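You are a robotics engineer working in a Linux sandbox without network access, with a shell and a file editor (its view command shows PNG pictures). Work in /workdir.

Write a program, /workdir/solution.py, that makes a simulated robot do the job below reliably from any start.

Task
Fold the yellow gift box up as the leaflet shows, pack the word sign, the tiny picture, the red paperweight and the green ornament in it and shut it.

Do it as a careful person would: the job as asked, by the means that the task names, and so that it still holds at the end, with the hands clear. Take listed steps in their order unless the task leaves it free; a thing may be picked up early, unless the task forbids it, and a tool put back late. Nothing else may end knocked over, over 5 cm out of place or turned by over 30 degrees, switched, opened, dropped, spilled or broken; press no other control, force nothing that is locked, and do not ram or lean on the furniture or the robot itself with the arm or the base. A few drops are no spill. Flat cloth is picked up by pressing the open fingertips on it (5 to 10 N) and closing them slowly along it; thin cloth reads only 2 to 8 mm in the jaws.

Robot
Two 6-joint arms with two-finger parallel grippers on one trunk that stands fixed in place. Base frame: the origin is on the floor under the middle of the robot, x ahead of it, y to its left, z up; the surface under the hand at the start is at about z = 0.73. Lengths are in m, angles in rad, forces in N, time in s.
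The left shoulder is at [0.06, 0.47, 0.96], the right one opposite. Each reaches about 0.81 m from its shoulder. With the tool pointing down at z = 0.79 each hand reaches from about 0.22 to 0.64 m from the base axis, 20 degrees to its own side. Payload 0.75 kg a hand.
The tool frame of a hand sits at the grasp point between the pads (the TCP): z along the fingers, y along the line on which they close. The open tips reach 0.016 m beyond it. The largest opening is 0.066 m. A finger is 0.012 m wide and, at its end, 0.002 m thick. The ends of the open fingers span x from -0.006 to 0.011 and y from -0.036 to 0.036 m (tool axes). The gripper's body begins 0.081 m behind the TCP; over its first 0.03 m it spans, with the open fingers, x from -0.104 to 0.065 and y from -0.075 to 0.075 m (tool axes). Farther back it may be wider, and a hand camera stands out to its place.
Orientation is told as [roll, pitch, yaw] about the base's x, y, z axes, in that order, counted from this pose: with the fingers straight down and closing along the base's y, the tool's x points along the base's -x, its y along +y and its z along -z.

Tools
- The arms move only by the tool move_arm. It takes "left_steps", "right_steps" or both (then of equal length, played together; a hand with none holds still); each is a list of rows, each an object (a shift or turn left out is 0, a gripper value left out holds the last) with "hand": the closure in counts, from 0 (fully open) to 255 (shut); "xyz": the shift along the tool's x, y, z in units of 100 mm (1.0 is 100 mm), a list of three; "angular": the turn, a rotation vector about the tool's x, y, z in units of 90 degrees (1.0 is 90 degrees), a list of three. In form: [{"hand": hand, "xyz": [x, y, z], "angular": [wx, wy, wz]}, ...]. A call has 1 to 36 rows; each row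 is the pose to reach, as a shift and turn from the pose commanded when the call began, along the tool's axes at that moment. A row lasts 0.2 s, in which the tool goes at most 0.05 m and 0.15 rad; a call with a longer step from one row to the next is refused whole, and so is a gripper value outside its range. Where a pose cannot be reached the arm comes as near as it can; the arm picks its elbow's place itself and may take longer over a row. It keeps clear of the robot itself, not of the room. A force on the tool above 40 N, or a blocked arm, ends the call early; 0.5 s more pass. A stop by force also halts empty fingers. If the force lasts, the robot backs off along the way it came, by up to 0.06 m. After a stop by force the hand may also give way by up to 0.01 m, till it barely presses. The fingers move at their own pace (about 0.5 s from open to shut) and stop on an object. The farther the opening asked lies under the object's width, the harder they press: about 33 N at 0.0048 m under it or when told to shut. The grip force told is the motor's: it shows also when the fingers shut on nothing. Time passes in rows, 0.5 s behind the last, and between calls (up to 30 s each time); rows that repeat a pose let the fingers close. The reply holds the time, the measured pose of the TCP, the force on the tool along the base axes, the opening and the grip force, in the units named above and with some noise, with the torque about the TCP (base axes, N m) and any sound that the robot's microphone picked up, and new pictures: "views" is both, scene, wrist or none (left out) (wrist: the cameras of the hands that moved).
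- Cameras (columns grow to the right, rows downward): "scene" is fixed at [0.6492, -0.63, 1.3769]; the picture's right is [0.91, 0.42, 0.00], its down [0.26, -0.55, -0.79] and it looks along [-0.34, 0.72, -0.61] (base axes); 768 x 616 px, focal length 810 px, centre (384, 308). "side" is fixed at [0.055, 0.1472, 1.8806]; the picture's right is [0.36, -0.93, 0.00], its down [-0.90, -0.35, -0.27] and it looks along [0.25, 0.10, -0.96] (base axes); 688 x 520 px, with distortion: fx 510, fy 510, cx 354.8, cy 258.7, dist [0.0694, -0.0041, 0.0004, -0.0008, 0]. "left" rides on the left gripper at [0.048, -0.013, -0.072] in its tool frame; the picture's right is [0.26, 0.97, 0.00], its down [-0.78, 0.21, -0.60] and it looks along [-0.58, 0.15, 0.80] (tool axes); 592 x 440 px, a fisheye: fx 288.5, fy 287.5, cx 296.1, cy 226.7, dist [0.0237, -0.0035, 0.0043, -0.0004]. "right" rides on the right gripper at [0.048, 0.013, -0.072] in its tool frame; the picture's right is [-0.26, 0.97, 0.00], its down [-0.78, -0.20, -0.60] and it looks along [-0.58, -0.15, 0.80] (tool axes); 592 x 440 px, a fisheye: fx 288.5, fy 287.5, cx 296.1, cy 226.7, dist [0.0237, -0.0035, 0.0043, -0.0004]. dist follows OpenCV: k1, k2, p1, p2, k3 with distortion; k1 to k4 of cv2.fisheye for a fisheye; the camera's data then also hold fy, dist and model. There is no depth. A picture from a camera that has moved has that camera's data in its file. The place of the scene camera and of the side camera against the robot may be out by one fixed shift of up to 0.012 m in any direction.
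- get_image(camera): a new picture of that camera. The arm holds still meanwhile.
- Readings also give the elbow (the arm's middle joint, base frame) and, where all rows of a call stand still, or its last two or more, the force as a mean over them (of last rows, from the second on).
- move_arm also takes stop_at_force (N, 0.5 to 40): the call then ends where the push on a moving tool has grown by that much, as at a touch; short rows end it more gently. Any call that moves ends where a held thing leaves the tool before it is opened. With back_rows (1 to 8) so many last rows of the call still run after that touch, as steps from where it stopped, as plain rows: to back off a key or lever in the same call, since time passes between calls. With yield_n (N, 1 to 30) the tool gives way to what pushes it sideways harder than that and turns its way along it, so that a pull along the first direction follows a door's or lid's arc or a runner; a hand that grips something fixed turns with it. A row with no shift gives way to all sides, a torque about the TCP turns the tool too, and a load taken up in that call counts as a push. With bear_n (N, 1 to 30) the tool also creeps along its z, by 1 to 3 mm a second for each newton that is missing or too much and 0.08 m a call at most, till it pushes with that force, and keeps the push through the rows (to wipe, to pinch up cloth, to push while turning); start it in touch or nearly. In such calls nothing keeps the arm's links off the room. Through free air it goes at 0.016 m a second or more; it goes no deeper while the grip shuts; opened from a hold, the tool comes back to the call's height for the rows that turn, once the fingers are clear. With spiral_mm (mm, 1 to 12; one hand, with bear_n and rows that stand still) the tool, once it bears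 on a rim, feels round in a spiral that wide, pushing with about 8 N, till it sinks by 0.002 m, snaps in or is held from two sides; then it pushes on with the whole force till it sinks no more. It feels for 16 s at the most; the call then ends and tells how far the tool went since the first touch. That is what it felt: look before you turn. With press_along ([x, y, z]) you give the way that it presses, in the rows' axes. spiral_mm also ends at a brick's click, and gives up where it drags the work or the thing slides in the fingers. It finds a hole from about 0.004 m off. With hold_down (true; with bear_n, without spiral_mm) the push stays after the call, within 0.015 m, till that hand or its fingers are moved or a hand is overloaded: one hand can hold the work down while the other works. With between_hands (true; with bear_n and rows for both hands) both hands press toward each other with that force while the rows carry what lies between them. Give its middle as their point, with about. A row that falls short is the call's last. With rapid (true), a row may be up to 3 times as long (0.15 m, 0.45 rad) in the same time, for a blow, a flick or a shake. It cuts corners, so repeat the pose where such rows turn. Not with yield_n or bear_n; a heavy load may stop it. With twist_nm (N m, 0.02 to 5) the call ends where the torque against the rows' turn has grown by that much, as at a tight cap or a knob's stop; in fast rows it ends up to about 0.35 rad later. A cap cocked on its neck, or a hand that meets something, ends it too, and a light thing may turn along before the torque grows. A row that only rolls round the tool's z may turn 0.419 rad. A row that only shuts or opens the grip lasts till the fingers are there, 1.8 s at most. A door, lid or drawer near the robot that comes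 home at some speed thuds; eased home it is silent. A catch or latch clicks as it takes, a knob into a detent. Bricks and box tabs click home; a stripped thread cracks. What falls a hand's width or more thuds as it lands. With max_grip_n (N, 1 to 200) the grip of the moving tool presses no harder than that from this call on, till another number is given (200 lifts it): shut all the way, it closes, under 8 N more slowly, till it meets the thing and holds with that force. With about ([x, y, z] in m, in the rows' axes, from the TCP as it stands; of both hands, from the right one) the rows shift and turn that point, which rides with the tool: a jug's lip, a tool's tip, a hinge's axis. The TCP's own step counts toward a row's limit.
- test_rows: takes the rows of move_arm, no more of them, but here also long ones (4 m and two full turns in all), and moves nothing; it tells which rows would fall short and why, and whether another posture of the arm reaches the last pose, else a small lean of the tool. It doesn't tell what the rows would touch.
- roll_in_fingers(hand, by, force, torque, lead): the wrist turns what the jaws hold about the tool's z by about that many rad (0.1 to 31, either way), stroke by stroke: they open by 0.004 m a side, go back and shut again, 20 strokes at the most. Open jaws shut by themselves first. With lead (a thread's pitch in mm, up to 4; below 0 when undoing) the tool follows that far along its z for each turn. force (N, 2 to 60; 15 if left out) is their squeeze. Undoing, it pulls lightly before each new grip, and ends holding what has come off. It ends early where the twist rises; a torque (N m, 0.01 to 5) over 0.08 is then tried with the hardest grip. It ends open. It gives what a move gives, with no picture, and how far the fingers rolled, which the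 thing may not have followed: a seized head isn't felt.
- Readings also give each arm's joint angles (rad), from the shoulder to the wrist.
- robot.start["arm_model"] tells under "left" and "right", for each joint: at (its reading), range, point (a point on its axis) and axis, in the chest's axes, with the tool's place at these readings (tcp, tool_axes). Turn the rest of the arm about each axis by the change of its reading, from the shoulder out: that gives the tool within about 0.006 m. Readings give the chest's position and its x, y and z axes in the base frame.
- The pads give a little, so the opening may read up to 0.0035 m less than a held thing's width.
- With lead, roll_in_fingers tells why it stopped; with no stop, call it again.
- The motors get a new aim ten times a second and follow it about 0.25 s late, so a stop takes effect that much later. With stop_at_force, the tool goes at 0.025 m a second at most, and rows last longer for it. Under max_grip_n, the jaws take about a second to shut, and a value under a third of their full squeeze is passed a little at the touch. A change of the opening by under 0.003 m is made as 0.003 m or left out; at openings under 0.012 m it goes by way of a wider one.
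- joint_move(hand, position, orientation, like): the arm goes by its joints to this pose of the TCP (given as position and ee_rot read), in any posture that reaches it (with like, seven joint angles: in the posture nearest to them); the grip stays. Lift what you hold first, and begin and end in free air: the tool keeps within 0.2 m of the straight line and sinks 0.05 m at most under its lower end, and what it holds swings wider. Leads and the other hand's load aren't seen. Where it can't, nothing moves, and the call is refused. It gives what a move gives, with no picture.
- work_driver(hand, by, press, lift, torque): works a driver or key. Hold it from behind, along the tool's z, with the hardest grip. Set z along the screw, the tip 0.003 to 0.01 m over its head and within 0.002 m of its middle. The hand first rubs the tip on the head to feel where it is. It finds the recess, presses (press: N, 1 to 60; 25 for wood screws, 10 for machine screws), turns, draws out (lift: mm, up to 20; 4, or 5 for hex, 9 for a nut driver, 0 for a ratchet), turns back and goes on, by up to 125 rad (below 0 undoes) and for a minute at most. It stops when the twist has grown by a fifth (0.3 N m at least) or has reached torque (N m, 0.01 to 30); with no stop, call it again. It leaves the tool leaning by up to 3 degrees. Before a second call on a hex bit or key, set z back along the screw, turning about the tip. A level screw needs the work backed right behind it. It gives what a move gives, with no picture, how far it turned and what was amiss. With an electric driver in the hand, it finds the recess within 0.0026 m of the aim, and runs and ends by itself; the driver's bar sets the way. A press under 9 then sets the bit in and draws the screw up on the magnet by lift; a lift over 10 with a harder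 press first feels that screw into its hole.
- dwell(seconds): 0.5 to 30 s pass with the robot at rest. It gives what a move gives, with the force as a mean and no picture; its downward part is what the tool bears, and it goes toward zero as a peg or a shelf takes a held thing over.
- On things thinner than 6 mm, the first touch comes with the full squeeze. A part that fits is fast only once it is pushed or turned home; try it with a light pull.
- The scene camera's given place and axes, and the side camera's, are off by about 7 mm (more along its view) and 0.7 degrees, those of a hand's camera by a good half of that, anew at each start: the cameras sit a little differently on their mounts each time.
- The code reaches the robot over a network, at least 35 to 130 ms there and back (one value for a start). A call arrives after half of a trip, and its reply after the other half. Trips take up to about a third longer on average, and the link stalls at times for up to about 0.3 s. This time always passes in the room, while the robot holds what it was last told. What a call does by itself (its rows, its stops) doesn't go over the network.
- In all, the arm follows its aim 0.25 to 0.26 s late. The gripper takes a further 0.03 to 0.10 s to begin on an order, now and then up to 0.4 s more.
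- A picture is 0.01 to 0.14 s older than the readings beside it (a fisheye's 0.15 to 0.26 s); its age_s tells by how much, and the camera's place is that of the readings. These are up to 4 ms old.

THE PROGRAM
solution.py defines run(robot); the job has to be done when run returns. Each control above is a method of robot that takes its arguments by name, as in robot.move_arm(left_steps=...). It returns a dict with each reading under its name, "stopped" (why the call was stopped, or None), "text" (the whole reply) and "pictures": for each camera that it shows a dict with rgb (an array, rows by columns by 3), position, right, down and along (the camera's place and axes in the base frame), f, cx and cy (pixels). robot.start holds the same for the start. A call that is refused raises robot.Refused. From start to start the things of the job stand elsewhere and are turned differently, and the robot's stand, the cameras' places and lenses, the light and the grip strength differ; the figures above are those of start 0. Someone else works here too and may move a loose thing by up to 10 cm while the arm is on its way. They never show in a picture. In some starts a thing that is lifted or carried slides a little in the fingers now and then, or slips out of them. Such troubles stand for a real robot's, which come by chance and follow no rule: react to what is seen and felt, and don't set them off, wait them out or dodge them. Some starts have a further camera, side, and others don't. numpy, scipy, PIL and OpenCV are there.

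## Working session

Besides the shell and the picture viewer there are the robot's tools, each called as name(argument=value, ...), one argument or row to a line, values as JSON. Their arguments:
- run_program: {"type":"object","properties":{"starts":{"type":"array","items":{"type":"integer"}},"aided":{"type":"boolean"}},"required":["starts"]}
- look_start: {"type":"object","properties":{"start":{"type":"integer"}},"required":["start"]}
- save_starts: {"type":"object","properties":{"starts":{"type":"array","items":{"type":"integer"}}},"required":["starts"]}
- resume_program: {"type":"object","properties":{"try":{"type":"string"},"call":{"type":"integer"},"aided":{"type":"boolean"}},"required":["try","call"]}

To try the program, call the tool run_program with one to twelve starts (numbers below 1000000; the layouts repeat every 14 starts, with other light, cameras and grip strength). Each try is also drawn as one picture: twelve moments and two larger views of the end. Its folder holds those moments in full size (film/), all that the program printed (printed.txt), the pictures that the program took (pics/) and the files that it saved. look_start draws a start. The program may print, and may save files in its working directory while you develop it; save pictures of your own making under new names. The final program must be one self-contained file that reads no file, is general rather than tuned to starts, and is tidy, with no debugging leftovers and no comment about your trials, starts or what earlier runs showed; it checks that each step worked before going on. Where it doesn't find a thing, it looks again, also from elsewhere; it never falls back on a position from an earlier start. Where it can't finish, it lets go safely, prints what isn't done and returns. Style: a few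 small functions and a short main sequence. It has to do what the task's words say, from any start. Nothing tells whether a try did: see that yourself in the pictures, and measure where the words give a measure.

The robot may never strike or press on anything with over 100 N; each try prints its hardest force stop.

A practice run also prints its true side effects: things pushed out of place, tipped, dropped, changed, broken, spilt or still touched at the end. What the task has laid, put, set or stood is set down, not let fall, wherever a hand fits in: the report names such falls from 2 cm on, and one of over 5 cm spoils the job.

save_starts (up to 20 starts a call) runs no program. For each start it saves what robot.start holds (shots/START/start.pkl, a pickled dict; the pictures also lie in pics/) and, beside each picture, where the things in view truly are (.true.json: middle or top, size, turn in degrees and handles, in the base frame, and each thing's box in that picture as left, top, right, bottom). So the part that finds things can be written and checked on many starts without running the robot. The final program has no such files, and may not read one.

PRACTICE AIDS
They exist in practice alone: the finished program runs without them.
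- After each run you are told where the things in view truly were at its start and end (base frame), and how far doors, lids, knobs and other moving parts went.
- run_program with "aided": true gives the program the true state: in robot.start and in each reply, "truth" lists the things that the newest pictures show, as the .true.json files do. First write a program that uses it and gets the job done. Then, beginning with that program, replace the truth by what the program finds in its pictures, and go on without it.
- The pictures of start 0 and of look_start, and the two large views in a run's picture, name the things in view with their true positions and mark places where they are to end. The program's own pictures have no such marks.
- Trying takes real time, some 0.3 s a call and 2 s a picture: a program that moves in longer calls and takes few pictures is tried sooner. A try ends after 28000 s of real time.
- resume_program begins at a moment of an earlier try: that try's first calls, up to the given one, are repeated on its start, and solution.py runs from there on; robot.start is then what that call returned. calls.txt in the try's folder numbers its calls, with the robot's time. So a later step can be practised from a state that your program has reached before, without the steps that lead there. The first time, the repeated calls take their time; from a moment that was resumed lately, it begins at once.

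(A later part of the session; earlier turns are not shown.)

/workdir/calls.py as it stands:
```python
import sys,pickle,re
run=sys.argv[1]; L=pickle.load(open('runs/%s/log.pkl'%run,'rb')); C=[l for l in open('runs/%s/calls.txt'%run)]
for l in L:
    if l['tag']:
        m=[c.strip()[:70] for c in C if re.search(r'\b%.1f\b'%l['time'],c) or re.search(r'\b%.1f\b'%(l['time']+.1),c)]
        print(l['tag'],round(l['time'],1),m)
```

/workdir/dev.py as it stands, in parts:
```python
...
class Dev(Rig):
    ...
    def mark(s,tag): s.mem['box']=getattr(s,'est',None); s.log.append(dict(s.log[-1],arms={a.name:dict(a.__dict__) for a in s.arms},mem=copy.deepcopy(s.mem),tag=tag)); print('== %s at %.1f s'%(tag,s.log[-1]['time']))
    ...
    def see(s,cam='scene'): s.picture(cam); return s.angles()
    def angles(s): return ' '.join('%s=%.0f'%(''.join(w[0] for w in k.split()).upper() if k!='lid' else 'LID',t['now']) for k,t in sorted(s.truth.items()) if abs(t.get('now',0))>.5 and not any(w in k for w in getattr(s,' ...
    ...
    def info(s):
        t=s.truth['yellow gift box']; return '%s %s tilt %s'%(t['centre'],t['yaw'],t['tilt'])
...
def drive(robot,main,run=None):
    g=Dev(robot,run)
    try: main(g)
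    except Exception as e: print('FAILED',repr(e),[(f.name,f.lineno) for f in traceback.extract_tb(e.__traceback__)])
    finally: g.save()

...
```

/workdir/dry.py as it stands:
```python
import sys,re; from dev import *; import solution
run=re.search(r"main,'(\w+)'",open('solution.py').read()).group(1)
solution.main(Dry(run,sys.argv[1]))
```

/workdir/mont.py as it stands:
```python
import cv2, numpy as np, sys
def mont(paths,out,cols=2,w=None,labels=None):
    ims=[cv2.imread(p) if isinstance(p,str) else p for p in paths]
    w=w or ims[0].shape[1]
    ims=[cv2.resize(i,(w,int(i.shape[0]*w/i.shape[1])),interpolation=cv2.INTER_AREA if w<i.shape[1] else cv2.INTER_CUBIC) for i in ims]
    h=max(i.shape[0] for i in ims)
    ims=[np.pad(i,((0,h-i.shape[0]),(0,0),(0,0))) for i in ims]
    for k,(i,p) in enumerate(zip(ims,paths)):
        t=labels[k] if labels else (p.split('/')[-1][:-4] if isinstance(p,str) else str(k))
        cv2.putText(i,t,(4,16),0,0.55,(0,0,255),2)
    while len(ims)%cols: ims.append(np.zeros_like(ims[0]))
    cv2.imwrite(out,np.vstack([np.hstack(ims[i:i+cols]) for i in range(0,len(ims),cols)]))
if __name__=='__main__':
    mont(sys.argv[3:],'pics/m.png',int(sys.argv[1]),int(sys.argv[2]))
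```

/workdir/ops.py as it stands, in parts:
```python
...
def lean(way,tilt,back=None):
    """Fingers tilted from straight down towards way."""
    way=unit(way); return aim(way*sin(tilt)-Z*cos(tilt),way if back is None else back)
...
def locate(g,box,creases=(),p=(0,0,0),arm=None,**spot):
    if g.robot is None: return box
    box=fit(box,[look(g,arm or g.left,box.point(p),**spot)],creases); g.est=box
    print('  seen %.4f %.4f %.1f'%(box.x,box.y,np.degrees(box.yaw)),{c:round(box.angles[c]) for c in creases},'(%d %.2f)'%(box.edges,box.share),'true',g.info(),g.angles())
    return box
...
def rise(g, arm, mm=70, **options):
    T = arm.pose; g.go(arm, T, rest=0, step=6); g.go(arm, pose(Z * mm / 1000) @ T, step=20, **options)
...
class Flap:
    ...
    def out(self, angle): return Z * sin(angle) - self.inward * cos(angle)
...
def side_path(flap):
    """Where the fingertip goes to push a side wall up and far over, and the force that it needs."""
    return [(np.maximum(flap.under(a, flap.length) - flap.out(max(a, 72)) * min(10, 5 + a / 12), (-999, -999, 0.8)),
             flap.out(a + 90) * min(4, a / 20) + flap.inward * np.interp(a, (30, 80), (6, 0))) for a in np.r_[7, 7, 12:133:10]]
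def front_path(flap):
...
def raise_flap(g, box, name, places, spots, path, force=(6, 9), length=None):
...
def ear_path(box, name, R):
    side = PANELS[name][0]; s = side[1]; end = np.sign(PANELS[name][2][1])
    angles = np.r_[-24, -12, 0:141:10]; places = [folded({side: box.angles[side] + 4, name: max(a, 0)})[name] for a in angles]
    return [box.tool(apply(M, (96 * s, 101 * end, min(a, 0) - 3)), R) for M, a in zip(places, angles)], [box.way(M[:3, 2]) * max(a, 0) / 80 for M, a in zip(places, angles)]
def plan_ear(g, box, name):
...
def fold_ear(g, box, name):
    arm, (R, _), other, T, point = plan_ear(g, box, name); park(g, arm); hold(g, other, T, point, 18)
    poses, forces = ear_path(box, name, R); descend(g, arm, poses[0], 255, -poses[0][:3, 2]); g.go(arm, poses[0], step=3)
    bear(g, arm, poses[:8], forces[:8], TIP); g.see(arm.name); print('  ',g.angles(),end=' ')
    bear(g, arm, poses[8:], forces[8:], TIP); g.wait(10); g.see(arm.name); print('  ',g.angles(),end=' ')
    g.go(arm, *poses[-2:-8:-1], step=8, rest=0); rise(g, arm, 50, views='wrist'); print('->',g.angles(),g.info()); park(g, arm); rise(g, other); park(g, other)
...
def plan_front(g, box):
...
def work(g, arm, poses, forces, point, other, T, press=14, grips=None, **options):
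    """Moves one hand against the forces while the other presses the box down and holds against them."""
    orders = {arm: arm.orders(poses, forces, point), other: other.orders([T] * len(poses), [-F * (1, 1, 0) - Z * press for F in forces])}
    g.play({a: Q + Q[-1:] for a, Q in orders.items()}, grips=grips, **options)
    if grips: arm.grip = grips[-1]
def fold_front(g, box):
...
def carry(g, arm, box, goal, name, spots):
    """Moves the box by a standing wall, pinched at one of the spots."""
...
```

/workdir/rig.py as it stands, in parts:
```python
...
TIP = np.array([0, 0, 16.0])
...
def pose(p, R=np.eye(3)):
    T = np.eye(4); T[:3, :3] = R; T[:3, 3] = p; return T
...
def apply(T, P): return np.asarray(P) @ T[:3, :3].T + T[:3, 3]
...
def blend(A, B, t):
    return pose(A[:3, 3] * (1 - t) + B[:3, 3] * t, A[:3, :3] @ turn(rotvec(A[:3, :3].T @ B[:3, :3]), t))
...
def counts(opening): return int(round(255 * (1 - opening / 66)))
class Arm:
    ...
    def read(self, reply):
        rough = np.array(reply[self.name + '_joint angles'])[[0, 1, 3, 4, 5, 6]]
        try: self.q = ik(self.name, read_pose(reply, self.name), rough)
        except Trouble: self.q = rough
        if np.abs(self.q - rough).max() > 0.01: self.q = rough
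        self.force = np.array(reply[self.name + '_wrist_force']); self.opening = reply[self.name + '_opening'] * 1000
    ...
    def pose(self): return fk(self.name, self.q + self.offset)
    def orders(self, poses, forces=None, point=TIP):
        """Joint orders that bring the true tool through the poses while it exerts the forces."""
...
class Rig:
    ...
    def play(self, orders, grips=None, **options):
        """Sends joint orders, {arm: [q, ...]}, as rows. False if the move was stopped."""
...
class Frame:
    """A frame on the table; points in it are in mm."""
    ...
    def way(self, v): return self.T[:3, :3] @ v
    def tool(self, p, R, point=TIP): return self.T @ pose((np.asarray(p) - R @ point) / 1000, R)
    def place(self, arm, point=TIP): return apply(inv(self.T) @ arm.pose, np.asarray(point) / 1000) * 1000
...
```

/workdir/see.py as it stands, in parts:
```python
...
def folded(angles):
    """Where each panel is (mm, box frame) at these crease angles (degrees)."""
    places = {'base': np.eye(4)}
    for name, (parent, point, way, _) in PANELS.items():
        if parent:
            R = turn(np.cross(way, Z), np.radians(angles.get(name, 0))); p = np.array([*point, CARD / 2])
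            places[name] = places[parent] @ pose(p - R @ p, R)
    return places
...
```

resume_program(
  try="runs/038_start1",
  call=251,
  aided=true,
)

```text
start 1: the program ran to its end; ended at 806 s after 39 calls; force stops 0; side effects: none; picture: runs/042_start1/film.png
truly, at the start (base frame, m): yellow gift box middle [0.292, 0.093, 0.731], turned -47.0 degrees; word sign middle [0.559, -0.056, 0.75], turned -60.0 degrees; yellow gift box inside top [0.293, 0.094, 0.733], turned -47.0 degrees; tiny picture middle [0.596, -0.151, 0.748], turned -74.0 degrees; red paperweight middle [0.466, -0.092, 0.751], turned -52.0 degrees; green ornament middle [0.504, -0.179, 0.75], turned -86.0 degrees; yellow gift box back wall middle [0.358, 0.154, 0.731], turned to -0.0 degrees (shut 90.0, open 0.0); yellow gift box right back ear middle [0.429, 0.076, 0.731], turned to 0.0 degrees (shut 90.0, open 0.0); yellow gift box right side middle [0.363, 0.015, 0.731], turned to 0.0 degrees (shut 90.0, open 0.0); yellow gift box left back ear middle [0.287, 0.231, 0.731], turned to 0.0 degrees (shut 90.0, open 0.0); yellow gift box lid middle [0.421, 0.211, 0.731], turned to -0.0 degrees (shut 90.0, open 0.0); yellow gift box left side middle [0.221, 0.17, 0.731], turned to 0.0 degrees (shut 90.0, open 0.0); yellow gift box right front ear middle [0.296, -0.046, 0.731], turned to 0.0 degrees (shut 90.0, open 0.0); yellow gift box front wall middle [0.225, 0.032, 0.731], turned to -0.0 degrees (shut 90.0, open 0.0); yellow gift box right lid wing middle [0.488, 0.143, 0.731], turned to 0.0 degrees (shut 90.0, open 0.0); yellow gift box left lid wing middle [0.358, 0.283, 0.731], turned to 0.0 degrees (shut 90.0, open 0.0)
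truly, at the end (base frame, m): yellow gift box middle [0.373, 0.108, 0.732], turned -25.0 degrees; word sign middle [0.601, -0.064, 0.75], turned -68.0 degrees; yellow gift box inside top [0.374, 0.109, 0.733], turned -25.0 degrees; tiny picture middle [0.623, -0.163, 0.748], turned -82.0 degrees; red paperweight middle [0.503, -0.086, 0.751], turned -60.0 degrees; green ornament middle [0.529, -0.177, 0.75], turned -95.0 degrees; yellow gift box left side middle [0.293, 0.146, 0.751], turned to 79.4 degrees (shut 90.0, open 0.0); yellow gift box inner wall middle [0.337, 0.032, 0.784], turned to 65.9 degrees (shut 90.0, open 0.0); yellow gift box left back ear middle [0.342, 0.199, 0.755], turned to 84.2 degrees (shut 90.0, open 0.0); yellow gift box left front ear middle [0.286, 0.076, 0.755], turned to 92.2 degrees (shut 90.0, open 0.0); yellow gift box wall top middle [0.332, 0.022, 0.766], turned to 12.2 degrees (shut 90.0, open 0.0); yellow gift box front wall middle [0.338, 0.034, 0.747], turned to 53.9 degrees (shut 90.0, open 0.0); yellow gift box back wall middle [0.412, 0.189, 0.732], turned to -0.0 degrees (shut 90.0, open 0.0); yellow gift box right back ear middle [0.464, 0.14, 0.755], turned to 87.4 degrees (shut 90.0, open 0.0); yellow gift box right front ear middle [0.404, 0.017, 0.756], turned to 87.2 degrees (shut 90.0, open 0.0); yellow gift box right side middle [0.455, 0.069, 0.751], turned to 76.8 degrees (shut 90.0, open 0.0)
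truly, parts that move: yellow gift box back wall turns from 90 (shut) to 0 (open) degrees: -0 at the start, -0 to 2 on the way, -0 at the end; yellow gift box right back ear turns from 90 (shut) to 0 (open) degrees: 0 at the start, 0 to 87.5 on the way, 87.4 at the end; yellow gift box right side turns from 90 (shut) to 0 (open) degrees: 0 at the start, 0 to 83.6 on the way, 76.8 at the end; yellow gift box left back ear turns from 90 (shut) to 0 (open) degrees: 0 at the start, 0 to 84.3 on the way, 84.2 at the end; yellow gift box lid turns from 90 (shut) to 0 (open) degrees: -0 at the start, -0 to 1.6 on the way, 0 at the end; yellow gift box left side turns from 90 (shut) to 0 (open) degrees: 0 at the start, 0 to 91.6 on the way, 79.4 at the end; yellow gift box right front ear turns from 90 (shut) to 0 (open) degrees: 0 at the start, 0 to 98.9 on the way, 87.2 at the end; yellow gift box front wall turns from 90 (shut) to 0 (open) degrees: -0 at the start, -0 to 93 on the way, 53.9 at the end
restored 261 693.9 694.0 ears
  plan 9 right (-30, -1, 4, 20) hold (('side', -1), (-104, 20), 0, 1, -35)
  grip 2.0
BW=2 LFE=85 LS=86 LID=2 RFE=87 RS=72 [0.37, 0.11, 0.751] -26.0 tilt 6 [-86.148  27.285  41.61 ] [ -29.19  -143.02     5.434]
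FW=93 IW=1 LFE=155 LS=88 LID=2 RFE=99 RS=72 WT=1 [0.373, 0.11, 0.731] -25.0 tilt 0 [-28.852 -66.296  37.703] [-83.772  24.529  19.786]
FW=54 IW=1 LFE=93 LS=88 LID=2 RFE=87 RS=72 WT=1 [0.373, 0.109, 0.731] -25.0 tilt 0
  59 FW=63 IW=1 LFE=93 LS=88 LID=2 RFE=87 RS=72 WT=1 [-2. -2. -1.] [-84.  24.  20.]
  59 FW=82 IW=2 LFE=93 LS=88 LID=2 RFE=87 RS=72 WT=3 [-2. -1. -0.] [-83.  23.  20.]
  59 FW=92 IW=11 LFE=111 LS=88 LID=2 RFE=94 RS=72 WT=14 [-3. -2.  1.] [-83.  23.  20.]
  59 FW=92 IW=49 LFE=118 LS=88 LID=2 RFE=97 RS=73 WT=24 [-3. -2.  1.] [-83.  24.  20.]
  55 FW=92 IW=74 LFE=122 LS=88 LID=2 RFE=96 RS=75 WT=20 [-2.  1.  7.] [-83.  24.  19.]
  37 FW=92 IW=83 LFE=114 LS=88 LID=2 RFE=95 RS=76 WT=19 [-2.  6. 15.] [-83.  24.  19.]
  28 FW=90 IW=98 LFE=93 LS=88 LID=2 RFE=90 RS=77 WT=15 [-2. 10. 19.] [-83.  24.  20.]
  25 FW=89 IW=106 LFE=93 LS=88 LID=2 RFE=89 RS=79 WT=15 [-2. 11. 17.] [-83.  23.  20.]
  16.5 FW=90 IW=117 LFE=93 LS=88 LID=2 RFE=90 RS=82 WT=21
   !! hands within 11 mm at 776s
-> FW=54 IW=66 LFE=92 LS=88 LID=2 RFE=87 RS=84 WT=12 [0.373, 0.108, 0.731] -25.0 tilt 0
  seen 0.3834 0.1144 -23.1 {} (137 0.52) true [0.373, 0.108, 0.732] -25.0 tilt 0 FW=54 IW=66 LFE=92 LS=79 RFE=87 RS=77 WT=12
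== front at 805.8 s
```

```bash
cd /workdir; python3 - <<'E'
s=open('ops.py').read()
s=s.replace("flap.out(a + 90) * min(4, a / 20) + flap.inward * np.interp(a, (30, 80), (6, 0))) for a in np.r_[7, 7, 12:133:10]]","flap.out(a + 90) * np.interp(a, (0, 80, 130, 152), (0, 4, 5, 10)) + flap.inward * np.interp(a, (30, 80), (6, 0))) for a in np.r_[7, 7, 12:153:10]]")
open('ops.py','w').write(s)
E
cat > solution.py <<'E'
import sys; sys.path.insert(0,'/workdir')
from dev import *; from ops import *
def run(robot): drive(robot,main,'032_start1')
def main(g):
    box=g.est
    s=1; raise_flap(g,box,('side',s),[(10,30),(20,40)],[(0,-10),(-25*s,-10),(0,-20),(-25*s,-20)],side_path)
    box.angles['side',s]=80; box=locate(g,box,[('side',s)]); g.mark('sides')
E
python3 dry.py carried | cut -c1-120
```

```text
  plan 15 left (20, 40, 1) hold ((-25, -20), 40, 0, 90)
  holder [ 2.5  1.8 -0.3]
  down r4.1 z-1.0 a-1 o66 F[-1.  6.];  seat r-28.6 z3.0 a16 o0 F[-1.  6.];  up r0.0 z5.5 a8 o0 F[-1.  6.];  up r0.0 z9.6
  held 35 [-28.8  -0.   -0. ]
   !! hands within 7 mm at 23s
  folded [ 0. -0.  0.] LS=79 RBE=1    !! hands within 11 mm at 24s
-> LS=79 RBE=1 [0.312, 0.156, 0.732] -22.0 tilt 0
== sides at 238.2 s
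```

resume_program(
  try="runs/032_start1",
  call=90,
  aided=true,
)

```text
start 1: the program ran to its end; ended at 363 s after 36 calls; force stops 0; side effects: none; picture: runs/043_start1/film.png
truly, at the start (base frame, m): yellow gift box middle [0.292, 0.093, 0.731], turned -47.0 degrees; word sign middle [0.559, -0.056, 0.75], turned -60.0 degrees; yellow gift box inside top [0.293, 0.094, 0.733], turned -47.0 degrees; tiny picture middle [0.596, -0.151, 0.748], turned -74.0 degrees; red paperweight middle [0.466, -0.092, 0.751], turned -52.0 degrees; green ornament middle [0.504, -0.179, 0.75], turned -86.0 degrees; yellow gift box back wall middle [0.358, 0.154, 0.731], turned to -0.0 degrees (shut 90.0, open 0.0); yellow gift box right back ear middle [0.429, 0.076, 0.731], turned to 0.0 degrees (shut 90.0, open 0.0); yellow gift box right side middle [0.363, 0.015, 0.731], turned to 0.0 degrees (shut 90.0, open 0.0); yellow gift box left back ear middle [0.287, 0.231, 0.731], turned to 0.0 degrees (shut 90.0, open 0.0); yellow gift box lid middle [0.421, 0.211, 0.731], turned to -0.0 degrees (shut 90.0, open 0.0); yellow gift box left side middle [0.221, 0.17, 0.731], turned to 0.0 degrees (shut 90.0, open 0.0); yellow gift box right front ear middle [0.296, -0.046, 0.731], turned to 0.0 degrees (shut 90.0, open 0.0); yellow gift box front wall middle [0.225, 0.032, 0.731], turned to -0.0 degrees (shut 90.0, open 0.0); yellow gift box right lid wing middle [0.488, 0.143, 0.731], turned to 0.0 degrees (shut 90.0, open 0.0); yellow gift box left lid wing middle [0.358, 0.283, 0.731], turned to 0.0 degrees (shut 90.0, open 0.0)
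truly, at the end (base frame, m): yellow gift box middle [0.311, 0.159, 0.731], turned -20.0 degrees; word sign middle [0.559, -0.056, 0.75], turned -60.0 degrees; yellow gift box inside top [0.312, 0.161, 0.733], turned -20.0 degrees; tiny picture middle [0.596, -0.151, 0.748], turned -74.0 degrees; red paperweight middle [0.466, -0.092, 0.751], turned -52.0 degrees; green ornament middle [0.504, -0.179, 0.75], turned -86.0 degrees; yellow gift box left side middle [0.228, 0.19, 0.751], turned to 79.0 degrees (shut 90.0, open 0.0); yellow gift box left back ear middle [0.259, 0.274, 0.75], turned to 0.0 degrees (shut 90.0, open 0.0); yellow gift box back wall middle [0.343, 0.244, 0.732], turned to 0.1 degrees (shut 90.0, open 0.0); yellow gift box right side middle [0.39, 0.13, 0.751], turned to 94.9 degrees (shut 90.0, open 0.0); yellow gift box left front ear middle [0.196, 0.104, 0.751], turned to 0.0 degrees (shut 90.0, open 0.0); yellow gift box front wall middle [0.28, 0.074, 0.732], turned to 0.0 degrees (shut 90.0, open 0.0); yellow gift box right back ear middle [0.433, 0.203, 0.752], turned to -41.0 degrees (shut 90.0, open 0.0); yellow gift box wall top middle [0.272, 0.053, 0.732], turned to -0.0 degrees (shut 90.0, open 0.0); yellow gift box right front ear middle [0.375, 0.044, 0.752], turned to -40.9 degrees (shut 90.0, open 0.0); yellow gift box inner wall middle [0.264, 0.032, 0.732], turned to -0.0 degrees (shut 90.0, open 0.0)
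truly, parts that move: yellow gift box back wall turns from 90 (shut) to 0 (open) degrees: -0 at the start, -0 to 0.2 on the way, 0.1 at the end; yellow gift box right back ear turns from 90 (shut) to 0 (open) degrees: 0 at the start, -72.5 to 0.6 on the way, -41 at the end; yellow gift box right side turns from 90 (shut) to 0 (open) degrees: 0 at the start, 0 to 158.6 on the way, 94.9 at the end; yellow gift box left back ear turns from 90 (shut) to 0 (open) degrees: 0 at the start, 0 to 0 on the way, 0 at the end; yellow gift box lid turns from 90 (shut) to 0 (open) degrees: -0 at the start, -0.1 to 0.1 on the way, -0.1 at the end; yellow gift box left side turns from 90 (shut) to 0 (open) degrees: 0 at the start, 0 to 79.2 on the way, 79 at the end; yellow gift box right front ear turns from 90 (shut) to 0 (open) degrees: 0 at the start, -72.6 to 0 on the way, -40.9 at the end; yellow gift box front wall turns from 90 (shut) to 0 (open) degrees: -0 at the start, -0 to -0 on the way, 0 at the end
restored 94 238.2 238.2 carried
  plan 15 left (20, 40, 1) hold ((-25, -20), 40, 0, 90)
  holder [-6.6  0.4 25.5]
  down r1.8 z-1.4 a-2 o65 F[-3. -9.];  seat r-3.0 z-0.2 a-0 o41 F[ 2. -1.];  up r-0.2 z5.2 a8 o39 F[17.  8.];  up r-1.1 z9.2 a14 o39 F[18.  7.];  up r-1.8 z13.3 a20 o39 F[15.  6.];  up r-1.7 z17.3 a27 o39 F[14.  5.];  up r-1.5 z22.3 a35 o39 F[19.  4.];-> LS=79 RBE=1 RS=11 [0.311, 0.159, 0.731] -21.0 tilt 0
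  held 35 [-4.4 -0.  -0. ]
  folded [ 1.5 -1.7  4.1] LS=79 RBE=-72 RFE=-73 RS=159 -> LS=79 RBE=-41 RFE=-41 RS=95 [0.311, 0.159, 0.731] -20.0 tilt 0
  seen 0.3158 0.1659 -19.6 {('side', 1): 99} (200 0.88) true [0.311, 0.159, 0.731] -20.0 tilt 0 LS=79 RBE=-41 RFE=-41 RS=95
== sides at 362.7 s
```

```bash
cd /workdir; python3 calls.py 043_start1 | tail -1; python3 - <<'E'
s=open('ops.py').read()
s=s.replace("angles = np.r_[-24, -12, 0:141:10]; places = [folded({side: box.angles[side] + 4, name: max(a, 0)})[name] for a in angles]\n    return [box.tool(apply(M, (96 * s, 101 * end, min(a, 0) - 3)), R) for M, a in zip(places, angles)], [box.way(M[:3, 2]) * max(a, 0) / 80 for M, a in zip(places, angles)]",
"first = box.angles.get(name, 0); steps = [(first, 24), (first, 12)] + [(a, 3) for a in np.linspace(first, 130, 15)]; places = [folded({side: min(90, box.angles[side] + 4), name: a})[name] for a, _ in steps]\n    return [box.tool(apply(M, (97 * s, 101 * end, -off)), R) for M, (_, off) in zip(places, steps)], [box.way(M[:3, 2]) * max(a, 0) / 80 for M, (a, _) in zip(places, steps)]")
open('ops.py','w').write(s)
E
cat > solution.py <<'E'
import sys; sys.path.insert(0,'/workdir')
from dev import *; from ops import *
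def run(robot): drive(robot,main,'043_start1')
def main(g):
    box=g.est; box.angles.update({('side',1):93,('front ear',1):-41,('back ear',1):-41}); spots=[(-105,0),(-105,30),(-105,-30)]
    box=carry(g,g.left,box,Frame(.37,.115,np.radians(-25)),('side',-1),spots); box=locate(g,box)
    for name in (('front ear',1),('back ear',1),('back ear',-1),('front ear',-1)):
        if name==('front ear',-1): box=carry(g,g.left,box,Frame(.39,.15,np.radians(-8)),('side',-1),spots); box=locate(g,box)
        fold_ear(g,box,name); box.angles[name]=80; box=locate(g,box,[name])
    box=carry(g,g.left,box,Frame(.37,.115,np.radians(-25)),('side',-1),spots); box=locate(g,box); g.est=box; g.mark('ears'); g.hide=['back ear']
    fold_front(g,box)
    box.angles.update(front=90,top=90,inner=90); box=locate(g,box); g.mark('front')
E
python3 dry.py sides | grep -E "plan|!!"
```

```text
sides 362.7 ['125 362.7 s move_arm', '126 362.8 s get_image']
  plan 27 right (0, 30, 0) hold ((0, np.float64(20.0)), 25, -35, 45)
  plan 28 left (0, 40, 0) hold ((0, np.float64(-20.0)), 25, 0, -45)
  plan 28 left (0, 40, 0) hold ((0, np.float64(-20.0)), 25, 0, 45)
  plan 24 right (20, 40, 0) hold ((0, np.float64(20.0)), 25, -35, -45)
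  plan 9 right (-30, -1, 0, 20) hold (('side', -1), (-104, 40), 0, 1, -35)
```

resume_program(
  try="runs/043_start1",
  call=126,
  aided=true,
)

```text
start 1: the program ran to its end; ended at 803 s after 166 calls; force stops 0; side effects: none; picture: runs/044_start1/film.png
truly, at the start (base frame, m): yellow gift box middle [0.292, 0.093, 0.731], turned -47.0 degrees; word sign middle [0.559, -0.056, 0.75], turned -60.0 degrees; yellow gift box inside top [0.293, 0.094, 0.733], turned -47.0 degrees; tiny picture middle [0.596, -0.151, 0.748], turned -74.0 degrees; red paperweight middle [0.466, -0.092, 0.751], turned -52.0 degrees; green ornament middle [0.504, -0.179, 0.75], turned -86.0 degrees; yellow gift box back wall middle [0.358, 0.154, 0.731], turned to -0.0 degrees (shut 90.0, open 0.0); yellow gift box right back ear middle [0.429, 0.076, 0.731], turned to 0.0 degrees (shut 90.0, open 0.0); yellow gift box right side middle [0.363, 0.015, 0.731], turned to 0.0 degrees (shut 90.0, open 0.0); yellow gift box left back ear middle [0.287, 0.231, 0.731], turned to 0.0 degrees (shut 90.0, open 0.0); yellow gift box lid middle [0.421, 0.211, 0.731], turned to -0.0 degrees (shut 90.0, open 0.0); yellow gift box left side middle [0.221, 0.17, 0.731], turned to 0.0 degrees (shut 90.0, open 0.0); yellow gift box right front ear middle [0.296, -0.046, 0.731], turned to 0.0 degrees (shut 90.0, open 0.0); yellow gift box front wall middle [0.225, 0.032, 0.731], turned to -0.0 degrees (shut 90.0, open 0.0); yellow gift box right lid wing middle [0.488, 0.143, 0.731], turned to 0.0 degrees (shut 90.0, open 0.0); yellow gift box left lid wing middle [0.358, 0.283, 0.731], turned to 0.0 degrees (shut 90.0, open 0.0)
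truly, at the end (base frame, m): yellow gift box middle [0.369, 0.104, 0.731], turned -27.0 degrees; word sign middle [0.559, -0.056, 0.75], turned -60.0 degrees; yellow gift box inside top [0.37, 0.106, 0.733], turned -27.0 degrees; tiny picture middle [0.596, -0.151, 0.748], turned -74.0 degrees; red paperweight middle [0.466, -0.092, 0.751], turned -52.0 degrees; green ornament middle [0.504, -0.179, 0.75], turned -86.0 degrees; yellow gift box left side middle [0.29, 0.145, 0.751], turned to 79.4 degrees (shut 90.0, open 0.0); yellow gift box inner wall middle [0.335, 0.036, 0.781], turned to 32.9 degrees (shut 90.0, open 0.0); yellow gift box left back ear middle [0.342, 0.2, 0.754], turned to 75.5 degrees (shut 90.0, open 0.0); yellow gift box left front ear middle [0.279, 0.071, 0.755], turned to 81.6 degrees (shut 90.0, open 0.0); yellow gift box wall top middle [0.327, 0.021, 0.766], turned to 56.3 degrees (shut 90.0, open 0.0); yellow gift box front wall middle [0.332, 0.031, 0.747], turned to 52.9 degrees (shut 90.0, open 0.0); yellow gift box back wall middle [0.41, 0.185, 0.732], turned to 0.1 degrees (shut 90.0, open 0.0); yellow gift box right back ear middle [0.457, 0.138, 0.751], turned to 84.2 degrees (shut 90.0, open 0.0); yellow gift box right side middle [0.446, 0.066, 0.751], turned to 90.2 degrees (shut 90.0, open 0.0); yellow gift box right front ear middle [0.393, 0.016, 0.751], turned to 87.1 degrees (shut 90.0, open 0.0)
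truly, parts that move: yellow gift box back wall turns from 90 (shut) to 0 (open) degrees: -0 at the start, -0.1 to 1.9 on the way, 0.1 at the end; yellow gift box right back ear turns from 90 (shut) to 0 (open) degrees: 0 at the start, -72.5 to 142.9 on the way, 84.2 at the end; yellow gift box right side turns from 90 (shut) to 0 (open) degrees: 0 at the start, 0 to 158.6 on the way, 90.2 at the end; yellow gift box left back ear turns from 90 (shut) to 0 (open) degrees: 0 at the start, 0 to 127.9 on the way, 75.5 at the end; yellow gift box lid turns from 90 (shut) to 0 (open) degrees: -0 at the start, -0.1 to 1.7 on the way, -0.1 at the end; yellow gift box left side turns from 90 (shut) to 0 (open) degrees: 0 at the start, 0 to 99.7 on the way, 79.4 at the end; yellow gift box right front ear turns from 90 (shut) to 0 (open) degrees: 0 at the start, -72.6 to 138 on the way, 87.1 at the end; yellow gift box front wall turns from 90 (shut) to 0 (open) degrees: -0 at the start, -0.1 to 91.7 on the way, 52.9 at the end
p.float64(-20.0)), 25, 0, 45)
   LBE=48 LS=88 RBE=85 RFE=82 RS=89    LBE=128 LS=75 RBE=85 RFE=82 RS=89 -> LBE=76 LS=75 RBE=85 RFE=82 RS=89 [0.371, 0.105, 0.731] -26.0 tilt 0
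  seen 0.3758 0.1155 -25.5 {('back ear', -1): 80} (244 0.78) true [0.371, 0.106, 0.731] -26.0 tilt 0 LBE=76 LS=75 RBE=85 RFE=82 RS=89
  seen 0.3899 0.1461 -8.9 {} (273 0.90) true [0.385, 0.137, 0.731] -10.0 tilt 0 LBE=76 LS=79 RBE=84 RFE=82 RS=89
  plan 21 right (20, 40, 0) hold ((0, np.float64(20.0)), 25, -35, 0)
   LBE=76 LFE=45 LS=88 RBE=84 RFE=82 RS=89    LBE=76 LFE=138 LS=76 RBE=84 RFE=82 RS=89 -> LBE=76 LFE=82 LS=76 RBE=84 RFE=82 RS=89 [0.385, 0.136, 0.731] -10.0 tilt 0
  seen 0.3898 0.1452 -9.3 {('front ear', -1): 84} (238 0.79) true [0.386, 0.136, 0.731] -10.0 tilt 0 LBE=76 LFE=82 LS=76 RBE=84 RFE=82 RS=89
  seen 0.3722 0.1143 -25.3 {} (287 0.88) true [0.366, 0.106, 0.732] -26.0 tilt 0 LBE=76 LFE=82 LS=79 RBE=84 RFE=82 RS=89
== ears at 689.9 s
  plan 8 right (-30, -1, 0, 20) hold (('side', -1), (-104, 20), 0, 1, -35)
  grip 2.0
BW=2 LFE=81 LS=85 LID=2 RFE=81 RS=89 [0.369, 0.109, 0.752] -27.0 tilt 7 [-85.641  27.023  42.588] [ -29.544 -143.549    5.326]
FW=92 IW=1 LFE=113 LS=88 LID=2 RFE=113 RS=86 WT=1 [0.373, 0.11, 0.731] -24.0 tilt 0 [-27.709 -66.881  37.712] [-83.519  24.076  19.63 ]
FW=53 IW=1 LFE=86 LS=88 LID=2 RFE=84 RS=86 WT=1 [0.373, 0.109, 0.731] -25.0 tilt 0
  59 FW=64 IW=1 LFE=87 LS=88 LID=2 RFE=86 RS=86 WT=1 [-1. -1. -1.] [-83.  24.  20.]
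  59 FW=82 IW=2 LFE=89 LS=88 LID=2 RFE=88 RS=86 WT=3 [-1. -0.  0.] [-83.  24.  20.]
  59 FW=91 IW=12 LFE=90 LS=88 LID=2 RFE=90 RS=86 WT=16 [-2. -0.  1.] [-83.  24.  20.]
  60 FW=91 IW=13 LFE=90 LS=88 LID=2 RFE=91 RS=87 WT=56 [-2.  1.  1.] [-83.  24.  20.]
  56 FW=90 IW=12 LFE=90 LS=89 LID=2 RFE=90 RS=89 WT=91 [-2. -0. -2.] [-83.  24.  20.]
  38 FW=88 IW=28 LFE=90 LS=90 LID=2 RFE=90 RS=90 WT=98 [-2.  1.  2.] [-82.  24.  20.]
   >> 764s stopped in row 3 (right hand): the held thing left the tool; the commanded pose is now the measured one
  22 FW=88 IW=52 LFE=89 LS=90 LID=2 RFE=89 RS=90 WT=97 [-3.  3.  4.] [-83.  22.  19.]
  17 BW=1 FW=88 IW=60 LFE=89 LS=90 LID=2 RFE=89 RS=90 WT=97 [-5.  5.  4.] [-84.  21.  20.]
  17.1 BW=1 FW=88 IW=60 LFE=89 LS=90 LID=2 RFE=89 RS=90 WT=97
   !! hands within 10 mm at 773s
-> FW=53 IW=33 LFE=85 LS=88 LID=2 RFE=87 RS=90 WT=56 [0.369, 0.104, 0.731] -27.0 tilt 0
  seen 0.3756 0.1127 -25.7 {} (226 0.73) true [0.369, 0.104, 0.731] -27.0 tilt 0 FW=53 IW=33 LFE=82 LS=79 RFE=87 RS=90 WT=56
== front at 802.6 s
```

```bash
cd /workdir; python3 calls.py 044_start1 | tail -2; tail -22 runs/044_start1/calls.txt | cut -c1-40 | tr '\n' ';'; python3 mont.py 3 560 $(ls runs/044_start1/pics/*_right.png | tail -5 | head -3) 
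```

```text
ears 689.9 ['251 689.9 s move_arm', '252 690.0 s get_image']
front 802.6 ['291 802.6 s move_arm', '292 802.7 s get_image']
271 754.2 s move_arm;272 755.4 s move_arm;273 756.7 s move_arm;274 757.9 s move_arm;275 759.2 s move_arm;276 761.0 s move_arm;277 762.2 s move_arm;278 763.9 s move_arm;279 765.6 s move_arm;280 766.8 s move_arm;281 770.4 s dwell;282 770.5 s get_image;283 772.2 s move_arm;284 773.0 s move_arm;285 775.0 s move_arm;286 782.9 s move_arm;287 786.9 s move_arm;288 788.5 s move_arm;289 790.7 s move_arm;290 798.4 s move_arm;291 802.6 s move_arm;292 802.7 s get_image;
```

View /workdir/pics/m.png

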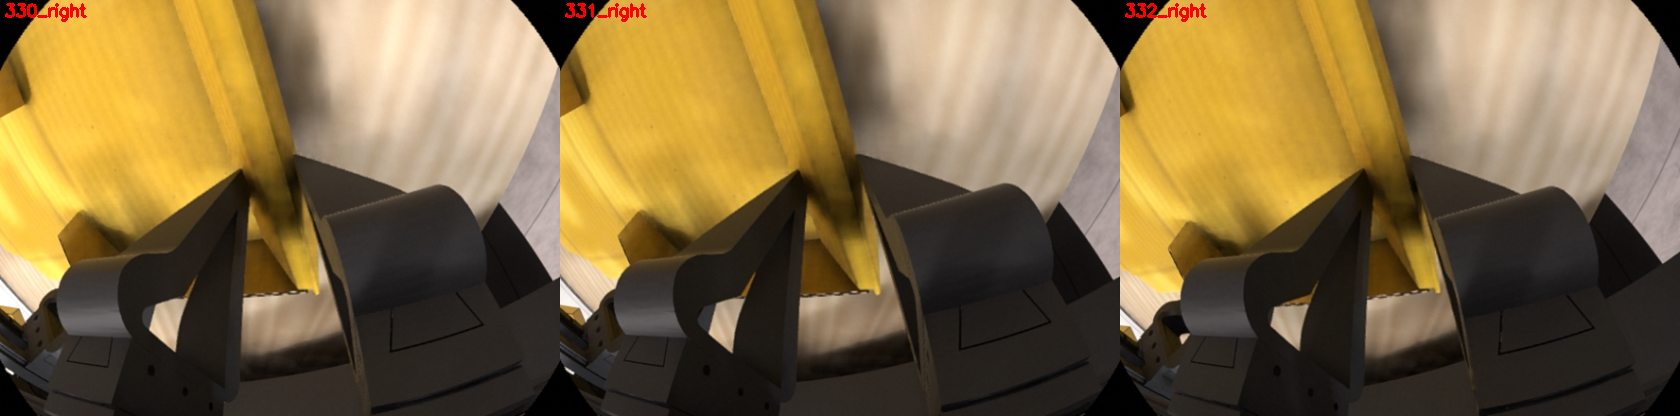

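```bash
cd /workdir; cat > solution.py <<'E'
import sys; sys.path.insert(0,'/workdir')
from dev import *; from ops import *
def run(robot): drive(robot,main,'044_start1')
def main(g):
    box=g.est; g.hide=['back ear']; arm, (push, point, roll, _), other, T, _ = plan_front(g, box); E=roll[-1]
    def st(t): g.see(arm.name); print(t,'%.1f'%arm.opening,g.reply['right_grasp_force'],g.angles(),(box.place(arm)-apply(inv(box.T)@E,TIP/1000)*1000).round(0),g.info())
    st('now')
    for f in (0,4,8):
        work(g,arm,[E]*3,[Z*f]*3,TIP,other,T,grips=[255]); st('up %d'%f)
    if arm.opening>12:
        work(g,arm,[E]*3,[Z*0]*3,TIP,other,T,grips=[counts(30)]); st('open')
        D=pose(-Z*.004)@E
        work(g,arm,[D]*3,[-Z*4]*3,TIP,other,T,grips=[counts(30)]); st('deep')
        work(g,arm,[D]*5,[Z*0]*5,TIP,other,T,grips=[255]); st('shut')
        work(g,arm,[D]*3,[Z*8]*3,TIP,other,T,grips=[255]); st('up')
E
```

```text
(no output)
```

resume_program(
  try="runs/044_start1",
  call=281,
  aided=true,
)

```text
start 1: the program ran to its end; ended at 782 s after 15 calls; force stops 0; side effects: gift box front is still touched; gift box inner is still touched; gift box left side is still touched; picture: runs/045_start1/film.png
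truly, at the start (base frame, m): yellow gift box middle [0.292, 0.093, 0.731], turned -47.0 degrees; word sign middle [0.559, -0.056, 0.75], turned -60.0 degrees; yellow gift box inside top [0.293, 0.094, 0.733], turned -47.0 degrees; tiny picture middle [0.596, -0.151, 0.748], turned -74.0 degrees; red paperweight middle [0.466, -0.092, 0.751], turned -52.0 degrees; green ornament middle [0.504, -0.179, 0.75], turned -86.0 degrees; yellow gift box back wall middle [0.358, 0.154, 0.731], turned to -0.0 degrees (shut 90.0, open 0.0); yellow gift box right back ear middle [0.429, 0.076, 0.731], turned to 0.0 degrees (shut 90.0, open 0.0); yellow gift box right side middle [0.363, 0.015, 0.731], turned to 0.0 degrees (shut 90.0, open 0.0); yellow gift box left back ear middle [0.287, 0.231, 0.731], turned to 0.0 degrees (shut 90.0, open 0.0); yellow gift box lid middle [0.421, 0.211, 0.731], turned to -0.0 degrees (shut 90.0, open 0.0); yellow gift box left side middle [0.221, 0.17, 0.731], turned to 0.0 degrees (shut 90.0, open 0.0); yellow gift box right front ear middle [0.296, -0.046, 0.731], turned to 0.0 degrees (shut 90.0, open 0.0); yellow gift box front wall middle [0.225, 0.032, 0.731], turned to -0.0 degrees (shut 90.0, open 0.0); yellow gift box right lid wing middle [0.488, 0.143, 0.731], turned to 0.0 degrees (shut 90.0, open 0.0); yellow gift box left lid wing middle [0.358, 0.283, 0.731], turned to 0.0 degrees (shut 90.0, open 0.0)
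truly, at the end (base frame, m): yellow gift box middle [0.369, 0.104, 0.732], turned -27.0 degrees; word sign middle [0.559, -0.056, 0.75], turned -60.0 degrees; yellow gift box inside top [0.37, 0.106, 0.734], turned -27.0 degrees; tiny picture middle [0.596, -0.151, 0.748], turned -74.0 degrees; red paperweight middle [0.466, -0.092, 0.751], turned -52.0 degrees; green ornament middle [0.504, -0.179, 0.75], turned -86.0 degrees; yellow gift box left front ear middle [0.283, 0.072, 0.752], turned to 89.4 degrees (shut 90.0, open 0.0); yellow gift box left side middle [0.292, 0.143, 0.751], turned to 88.7 degrees (shut 90.0, open 0.0); yellow gift box wall top middle [0.338, 0.043, 0.771], turned to 88.8 degrees (shut 90.0, open 0.0); yellow gift box inner wall middle [0.343, 0.052, 0.753], turned to 72.3 degrees (shut 90.0, open 0.0); yellow gift box front wall middle [0.337, 0.041, 0.752], turned to 88.3 degrees (shut 90.0, open 0.0); yellow gift box left back ear middle [0.344, 0.198, 0.751], turned to 75.5 degrees (shut 90.0, open 0.0); yellow gift box right front ear middle [0.393, 0.016, 0.752], turned to 89.4 degrees (shut 90.0, open 0.0); yellow gift box back wall middle [0.41, 0.185, 0.732], turned to 0.3 degrees (shut 90.0, open 0.0); yellow gift box right side middle [0.445, 0.066, 0.753], turned to 90.2 degrees (shut 90.0, open 0.0); yellow gift box left lid wing middle [0.364, 0.306, 0.732], turned to 0.2 degrees (shut 90.0, open 0.0)
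truly, parts that move: yellow gift box back wall turns from 90 (shut) to 0 (open) degrees: -0 at the start, -0.1 to 1.9 on the way, 0.3 at the end; yellow gift box right back ear turns from 90 (shut) to 0 (open) degrees: 0 at the start, -41 to 142.9 on the way, 84.3 at the end; yellow gift box right side turns from 90 (shut) to 0 (open) degrees: 0 at the start, 0 to 94.9 on the way, 90.2 at the end; yellow gift box left back ear turns from 90 (shut) to 0 (open) degrees: 0 at the start, 0 to 127.9 on the way, 75.5 at the end; yellow gift box lid turns from 90 (shut) to 0 (open) degrees: -0 at the start, -0.1 to 1.7 on the way, 1.7 at the end; yellow gift box left side turns from 90 (shut) to 0 (open) degrees: 0 at the start, 0 to 99.7 on the way, 88.7 at the end; yellow gift box right front ear turns from 90 (shut) to 0 (open) degrees: 0 at the start, -40.9 to 138 on the way, 89.4 at the end; yellow gift box front wall turns from 90 (shut) to 0 (open) degrees: -0 at the start, -0.1 to 91.7 on the way, 88.3 at the end
restored 288 770.4 770.4 None
  plan 8 right (-30, -1, 0, 20) hold (('side', -1), (-104, 20), 0, 1, -35)
now 17.1 25.1 BW=1 FW=88 IW=60 LFE=89 LS=90 LID=2 RFE=89 RS=90 WT=97 [-5.  4.  4.] [0.37, 0.105, 0.734] -27.0 tilt 2
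up 0 17.1 25.1 BW=1 FW=88 IW=60 LFE=89 LS=90 LID=2 RFE=89 RS=90 WT=97 [-5.  4.  4.] [0.37, 0.105, 0.734] -27.0 tilt 2
up 4 17.1 25.1 FW=88 IW=60 LFE=89 LS=90 LID=2 RFE=89 RS=90 WT=97 [-5.  4.  4.] [0.37, 0.105, 0.734] -27.0 tilt 2
up 8 17.1 24.7 FW=88 IW=61 LFE=89 LS=90 LID=2 RFE=89 RS=90 WT=96 [-5.  4.  4.] [0.37, 0.105, 0.734] -27.0 tilt 2
open 30.7 1.5 FW=88 IW=52 LFE=89 LS=89 LID=2 RFE=89 RS=90 WT=91 [-5.  4.  5.] [0.37, 0.105, 0.732] -27.0 tilt 0
deep 30.2 0.4 FW=88 IW=56 LFE=90 LS=89 LID=2 RFE=89 RS=90 WT=92 [-4.  3.  2.] [0.369, 0.105, 0.731] -27.0 tilt 0
shut 16.8 25.2 FW=88 IW=72 LFE=89 LS=89 LID=2 RFE=89 RS=90 WT=89 [-4.  4.  1.] [0.369, 0.104, 0.732] -27.0 tilt 0
up 16.8 24.9 FW=88 IW=72 LFE=89 LS=89 LID=2 RFE=89 RS=90 WT=89 [-5.  4.  1.] [0.369, 0.104, 0.732] -27.0 tilt 0
```

```bash
cd /workdir; cat > solution.py <<'E'
import sys; sys.path.insert(0,'/workdir')
from dev import *; from ops import *
def run(robot): drive(robot,main,'044_start1')
def main(g):
    box=g.est; g.hide=['ear','side']; arm, (push, point, roll, (x,flip,_,_)), other, T, _ = plan_front(g, box)
    P=lambda z,t,y=-63: box.tool((x,y,z),lean(Y,t,X*flip))
    def st(t): g.see(arm.name); print(t,'%.1f'%arm.opening,g.angles(),box.place(arm).round(0),g.info())
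    work(g,arm,[P(16,0,-60)]*3,[Z*0]*3,TIP,other,T,grips=[counts(36)]); st('open')
    work(g,arm,[P(z,0,-58) for z in (13,10,8,8)],[-Z*4]*4,TIP,other,T,grips=[counts(36)]); st('deep')
    work(g,arm,[P(8,0,y) for y in (-59,-61,-62,-62)],[Z*0]*4,TIP,other,T,grips=[255]); st('shut')
    for t in (12,-2,12,-2,12,0):
        work(g,arm,[P(8,t,-65)]*3,[Z*0]*3,TIP,other,T,grips=[255]); st('tilt %d'%t)
    work(g,arm,[P(9,0,-67)]*3,[Z*0]*3,TIP,other,T,grips=[counts(36)]); st('open'); rise(g,arm,60); st('off')
E
```

```text
(no output)
```

resume_program(
  try="runs/044_start1",
  call=281,
  aided=true,
)

```text
start 1: the program ran to its end; ended at 773 s after 3 calls; force stops 0; side effects: gift box inner is still touched; gift box left side is still touched; picture: runs/046_start1/film.png
truly, at the start (base frame, m): yellow gift box middle [0.292, 0.093, 0.731], turned -47.0 degrees; word sign middle [0.559, -0.056, 0.75], turned -60.0 degrees; yellow gift box inside top [0.293, 0.094, 0.733], turned -47.0 degrees; tiny picture middle [0.596, -0.151, 0.748], turned -74.0 degrees; red paperweight middle [0.466, -0.092, 0.751], turned -52.0 degrees; green ornament middle [0.504, -0.179, 0.75], turned -86.0 degrees; yellow gift box back wall middle [0.358, 0.154, 0.731], turned to -0.0 degrees (shut 90.0, open 0.0); yellow gift box right back ear middle [0.429, 0.076, 0.731], turned to 0.0 degrees (shut 90.0, open 0.0); yellow gift box right side middle [0.363, 0.015, 0.731], turned to 0.0 degrees (shut 90.0, open 0.0); yellow gift box left back ear middle [0.287, 0.231, 0.731], turned to 0.0 degrees (shut 90.0, open 0.0); yellow gift box lid middle [0.421, 0.211, 0.731], turned to -0.0 degrees (shut 90.0, open 0.0); yellow gift box left side middle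 [0.221, 0.17, 0.731], turned to 0.0 degrees (shut 90.0, open 0.0); yellow gift box right front ear middle [0.296, -0.046, 0.731], turned to 0.0 degrees (shut 90.0, open 0.0); yellow gift box front wall middle [0.225, 0.032, 0.731], turned to -0.0 degrees (shut 90.0, open 0.0); yellow gift box right lid wing middle [0.488, 0.143, 0.731], turned to 0.0 degrees (shut 90.0, open 0.0); yellow gift box left lid wing middle [0.358, 0.283, 0.731], turned to 0.0 degrees (shut 90.0, open 0.0)
truly, at the end (base frame, m): yellow gift box middle [0.37, 0.105, 0.731], turned -27.0 degrees; word sign middle [0.559, -0.056, 0.75], turned -60.0 degrees; yellow gift box inside top [0.37, 0.106, 0.733], turned -27.0 degrees; tiny picture middle [0.596, -0.151, 0.748], turned -74.0 degrees; red paperweight middle [0.466, -0.092, 0.751], turned -52.0 degrees; green ornament middle [0.504, -0.179, 0.75], turned -86.0 degrees; yellow gift box left side middle [0.293, 0.143, 0.751], turned to 88.1 degrees (shut 90.0, open 0.0); yellow gift box wall top middle [0.338, 0.042, 0.771], turned to 84.3 degrees (shut 90.0, open 0.0); yellow gift box inner wall middle [0.347, 0.059, 0.761], turned to 44.4 degrees (shut 90.0, open 0.0); yellow gift box front wall middle [0.337, 0.04, 0.751], turned to 86.0 degrees (shut 90.0, open 0.0); yellow gift box left back ear middle [0.344, 0.199, 0.751], turned to 75.5 degrees (shut 90.0, open 0.0); yellow gift box back wall middle [0.41, 0.185, 0.732], turned to 0.3 degrees (shut 90.0, open 0.0); yellow gift box right side middle [0.446, 0.067, 0.751], turned to 90.2 degrees (shut 90.0, open 0.0); yellow gift box left lid wing middle [0.364, 0.306, 0.732], turned to 0.2 degrees (shut 90.0, open 0.0); yellow gift box right back ear middle [0.457, 0.139,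 0.751], turned to 84.3 degrees (shut 90.0, open 0.0); yellow gift box lid middle [0.448, 0.262, 0.732], turned to 0.0 degrees (shut 90.0, open 0.0)
truly, parts that move: yellow gift box back wall turns from 90 (shut) to 0 (open) degrees: -0 at the start, -0 to 0.6 on the way, 0.3 at the end; yellow gift box right back ear turns from 90 (shut) to 0 (open) degrees: 0 at the start, 0 to 84.3 on the way, 84.3 at the end; yellow gift box right side turns from 90 (shut) to 0 (open) degrees: 0 at the start, 0 to 90.2 on the way, 90.2 at the end; yellow gift box left back ear turns from 90 (shut) to 0 (open) degrees: 0 at the start, 0 to 75.5 on the way, 75.5 at the end; yellow gift box lid turns from 90 (shut) to 0 (open) degrees: -0 at the start, -0 to 0.1 on the way, 0 at the end; yellow gift box left side turns from 90 (shut) to 0 (open) degrees: 0 at the start, 0 to 89.9 on the way, 88.1 at the end; yellow gift box right front ear turns from 90 (shut) to 0 (open) degrees: 0 at the start, 0 to 0 on the way, 0 at the end; yellow gift box front wall turns from 90 (shut) to 0 (open) degrees: -0 at the start, -0 to 88.3 on the way, 86 at the end
restored 288 770.4 770.4 None
  plan 8 right (-30, -1, 0, 20) hold (('side', -1), (-104, 20), 0, 1, -35)
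open 36.0 FW=86 IW=44 WT=84 [-34. -57.  24.] [0.37, 0.105, 0.731] -27.0 tilt 0
   !! joints right [ 1.114  1.294  0.387 -0.018  1.529 -1.523] [ 1.114  1.303  0.388 -0.018  1.543 -1.523]
   >> 773s right hand out of reach, approached as far as the arm can: row 1 (row 1: joint 2 at its end (1 is at the shoulder); short by 0.008 m and 0.017 rad)
FAILED Trouble('the arm fell short') [('drive', 57), ('main', 9), ('work', 202), ('play', 44), ('send', 45), ('play', 127)]
```

```bash
cd /workdir; python3 - <<'E'
s=open('solution.py').read()
s=s.replace("    P=lambda","    S=pose((-.015,-.035,0)); T=S@T; A=arm.pose; O=other.pose\n    g.play({a:a.orders([blend(B,S@B,t) for t in np.linspace(0,1,8)]) for a,B in ((arm,A),(other,O))}); box=Box(box.x-.015,box.y-.035,box.yaw,box.angles)\n    P=lambda")
open('solution.py','w').write(s)
E
```

```text
(no output)
```

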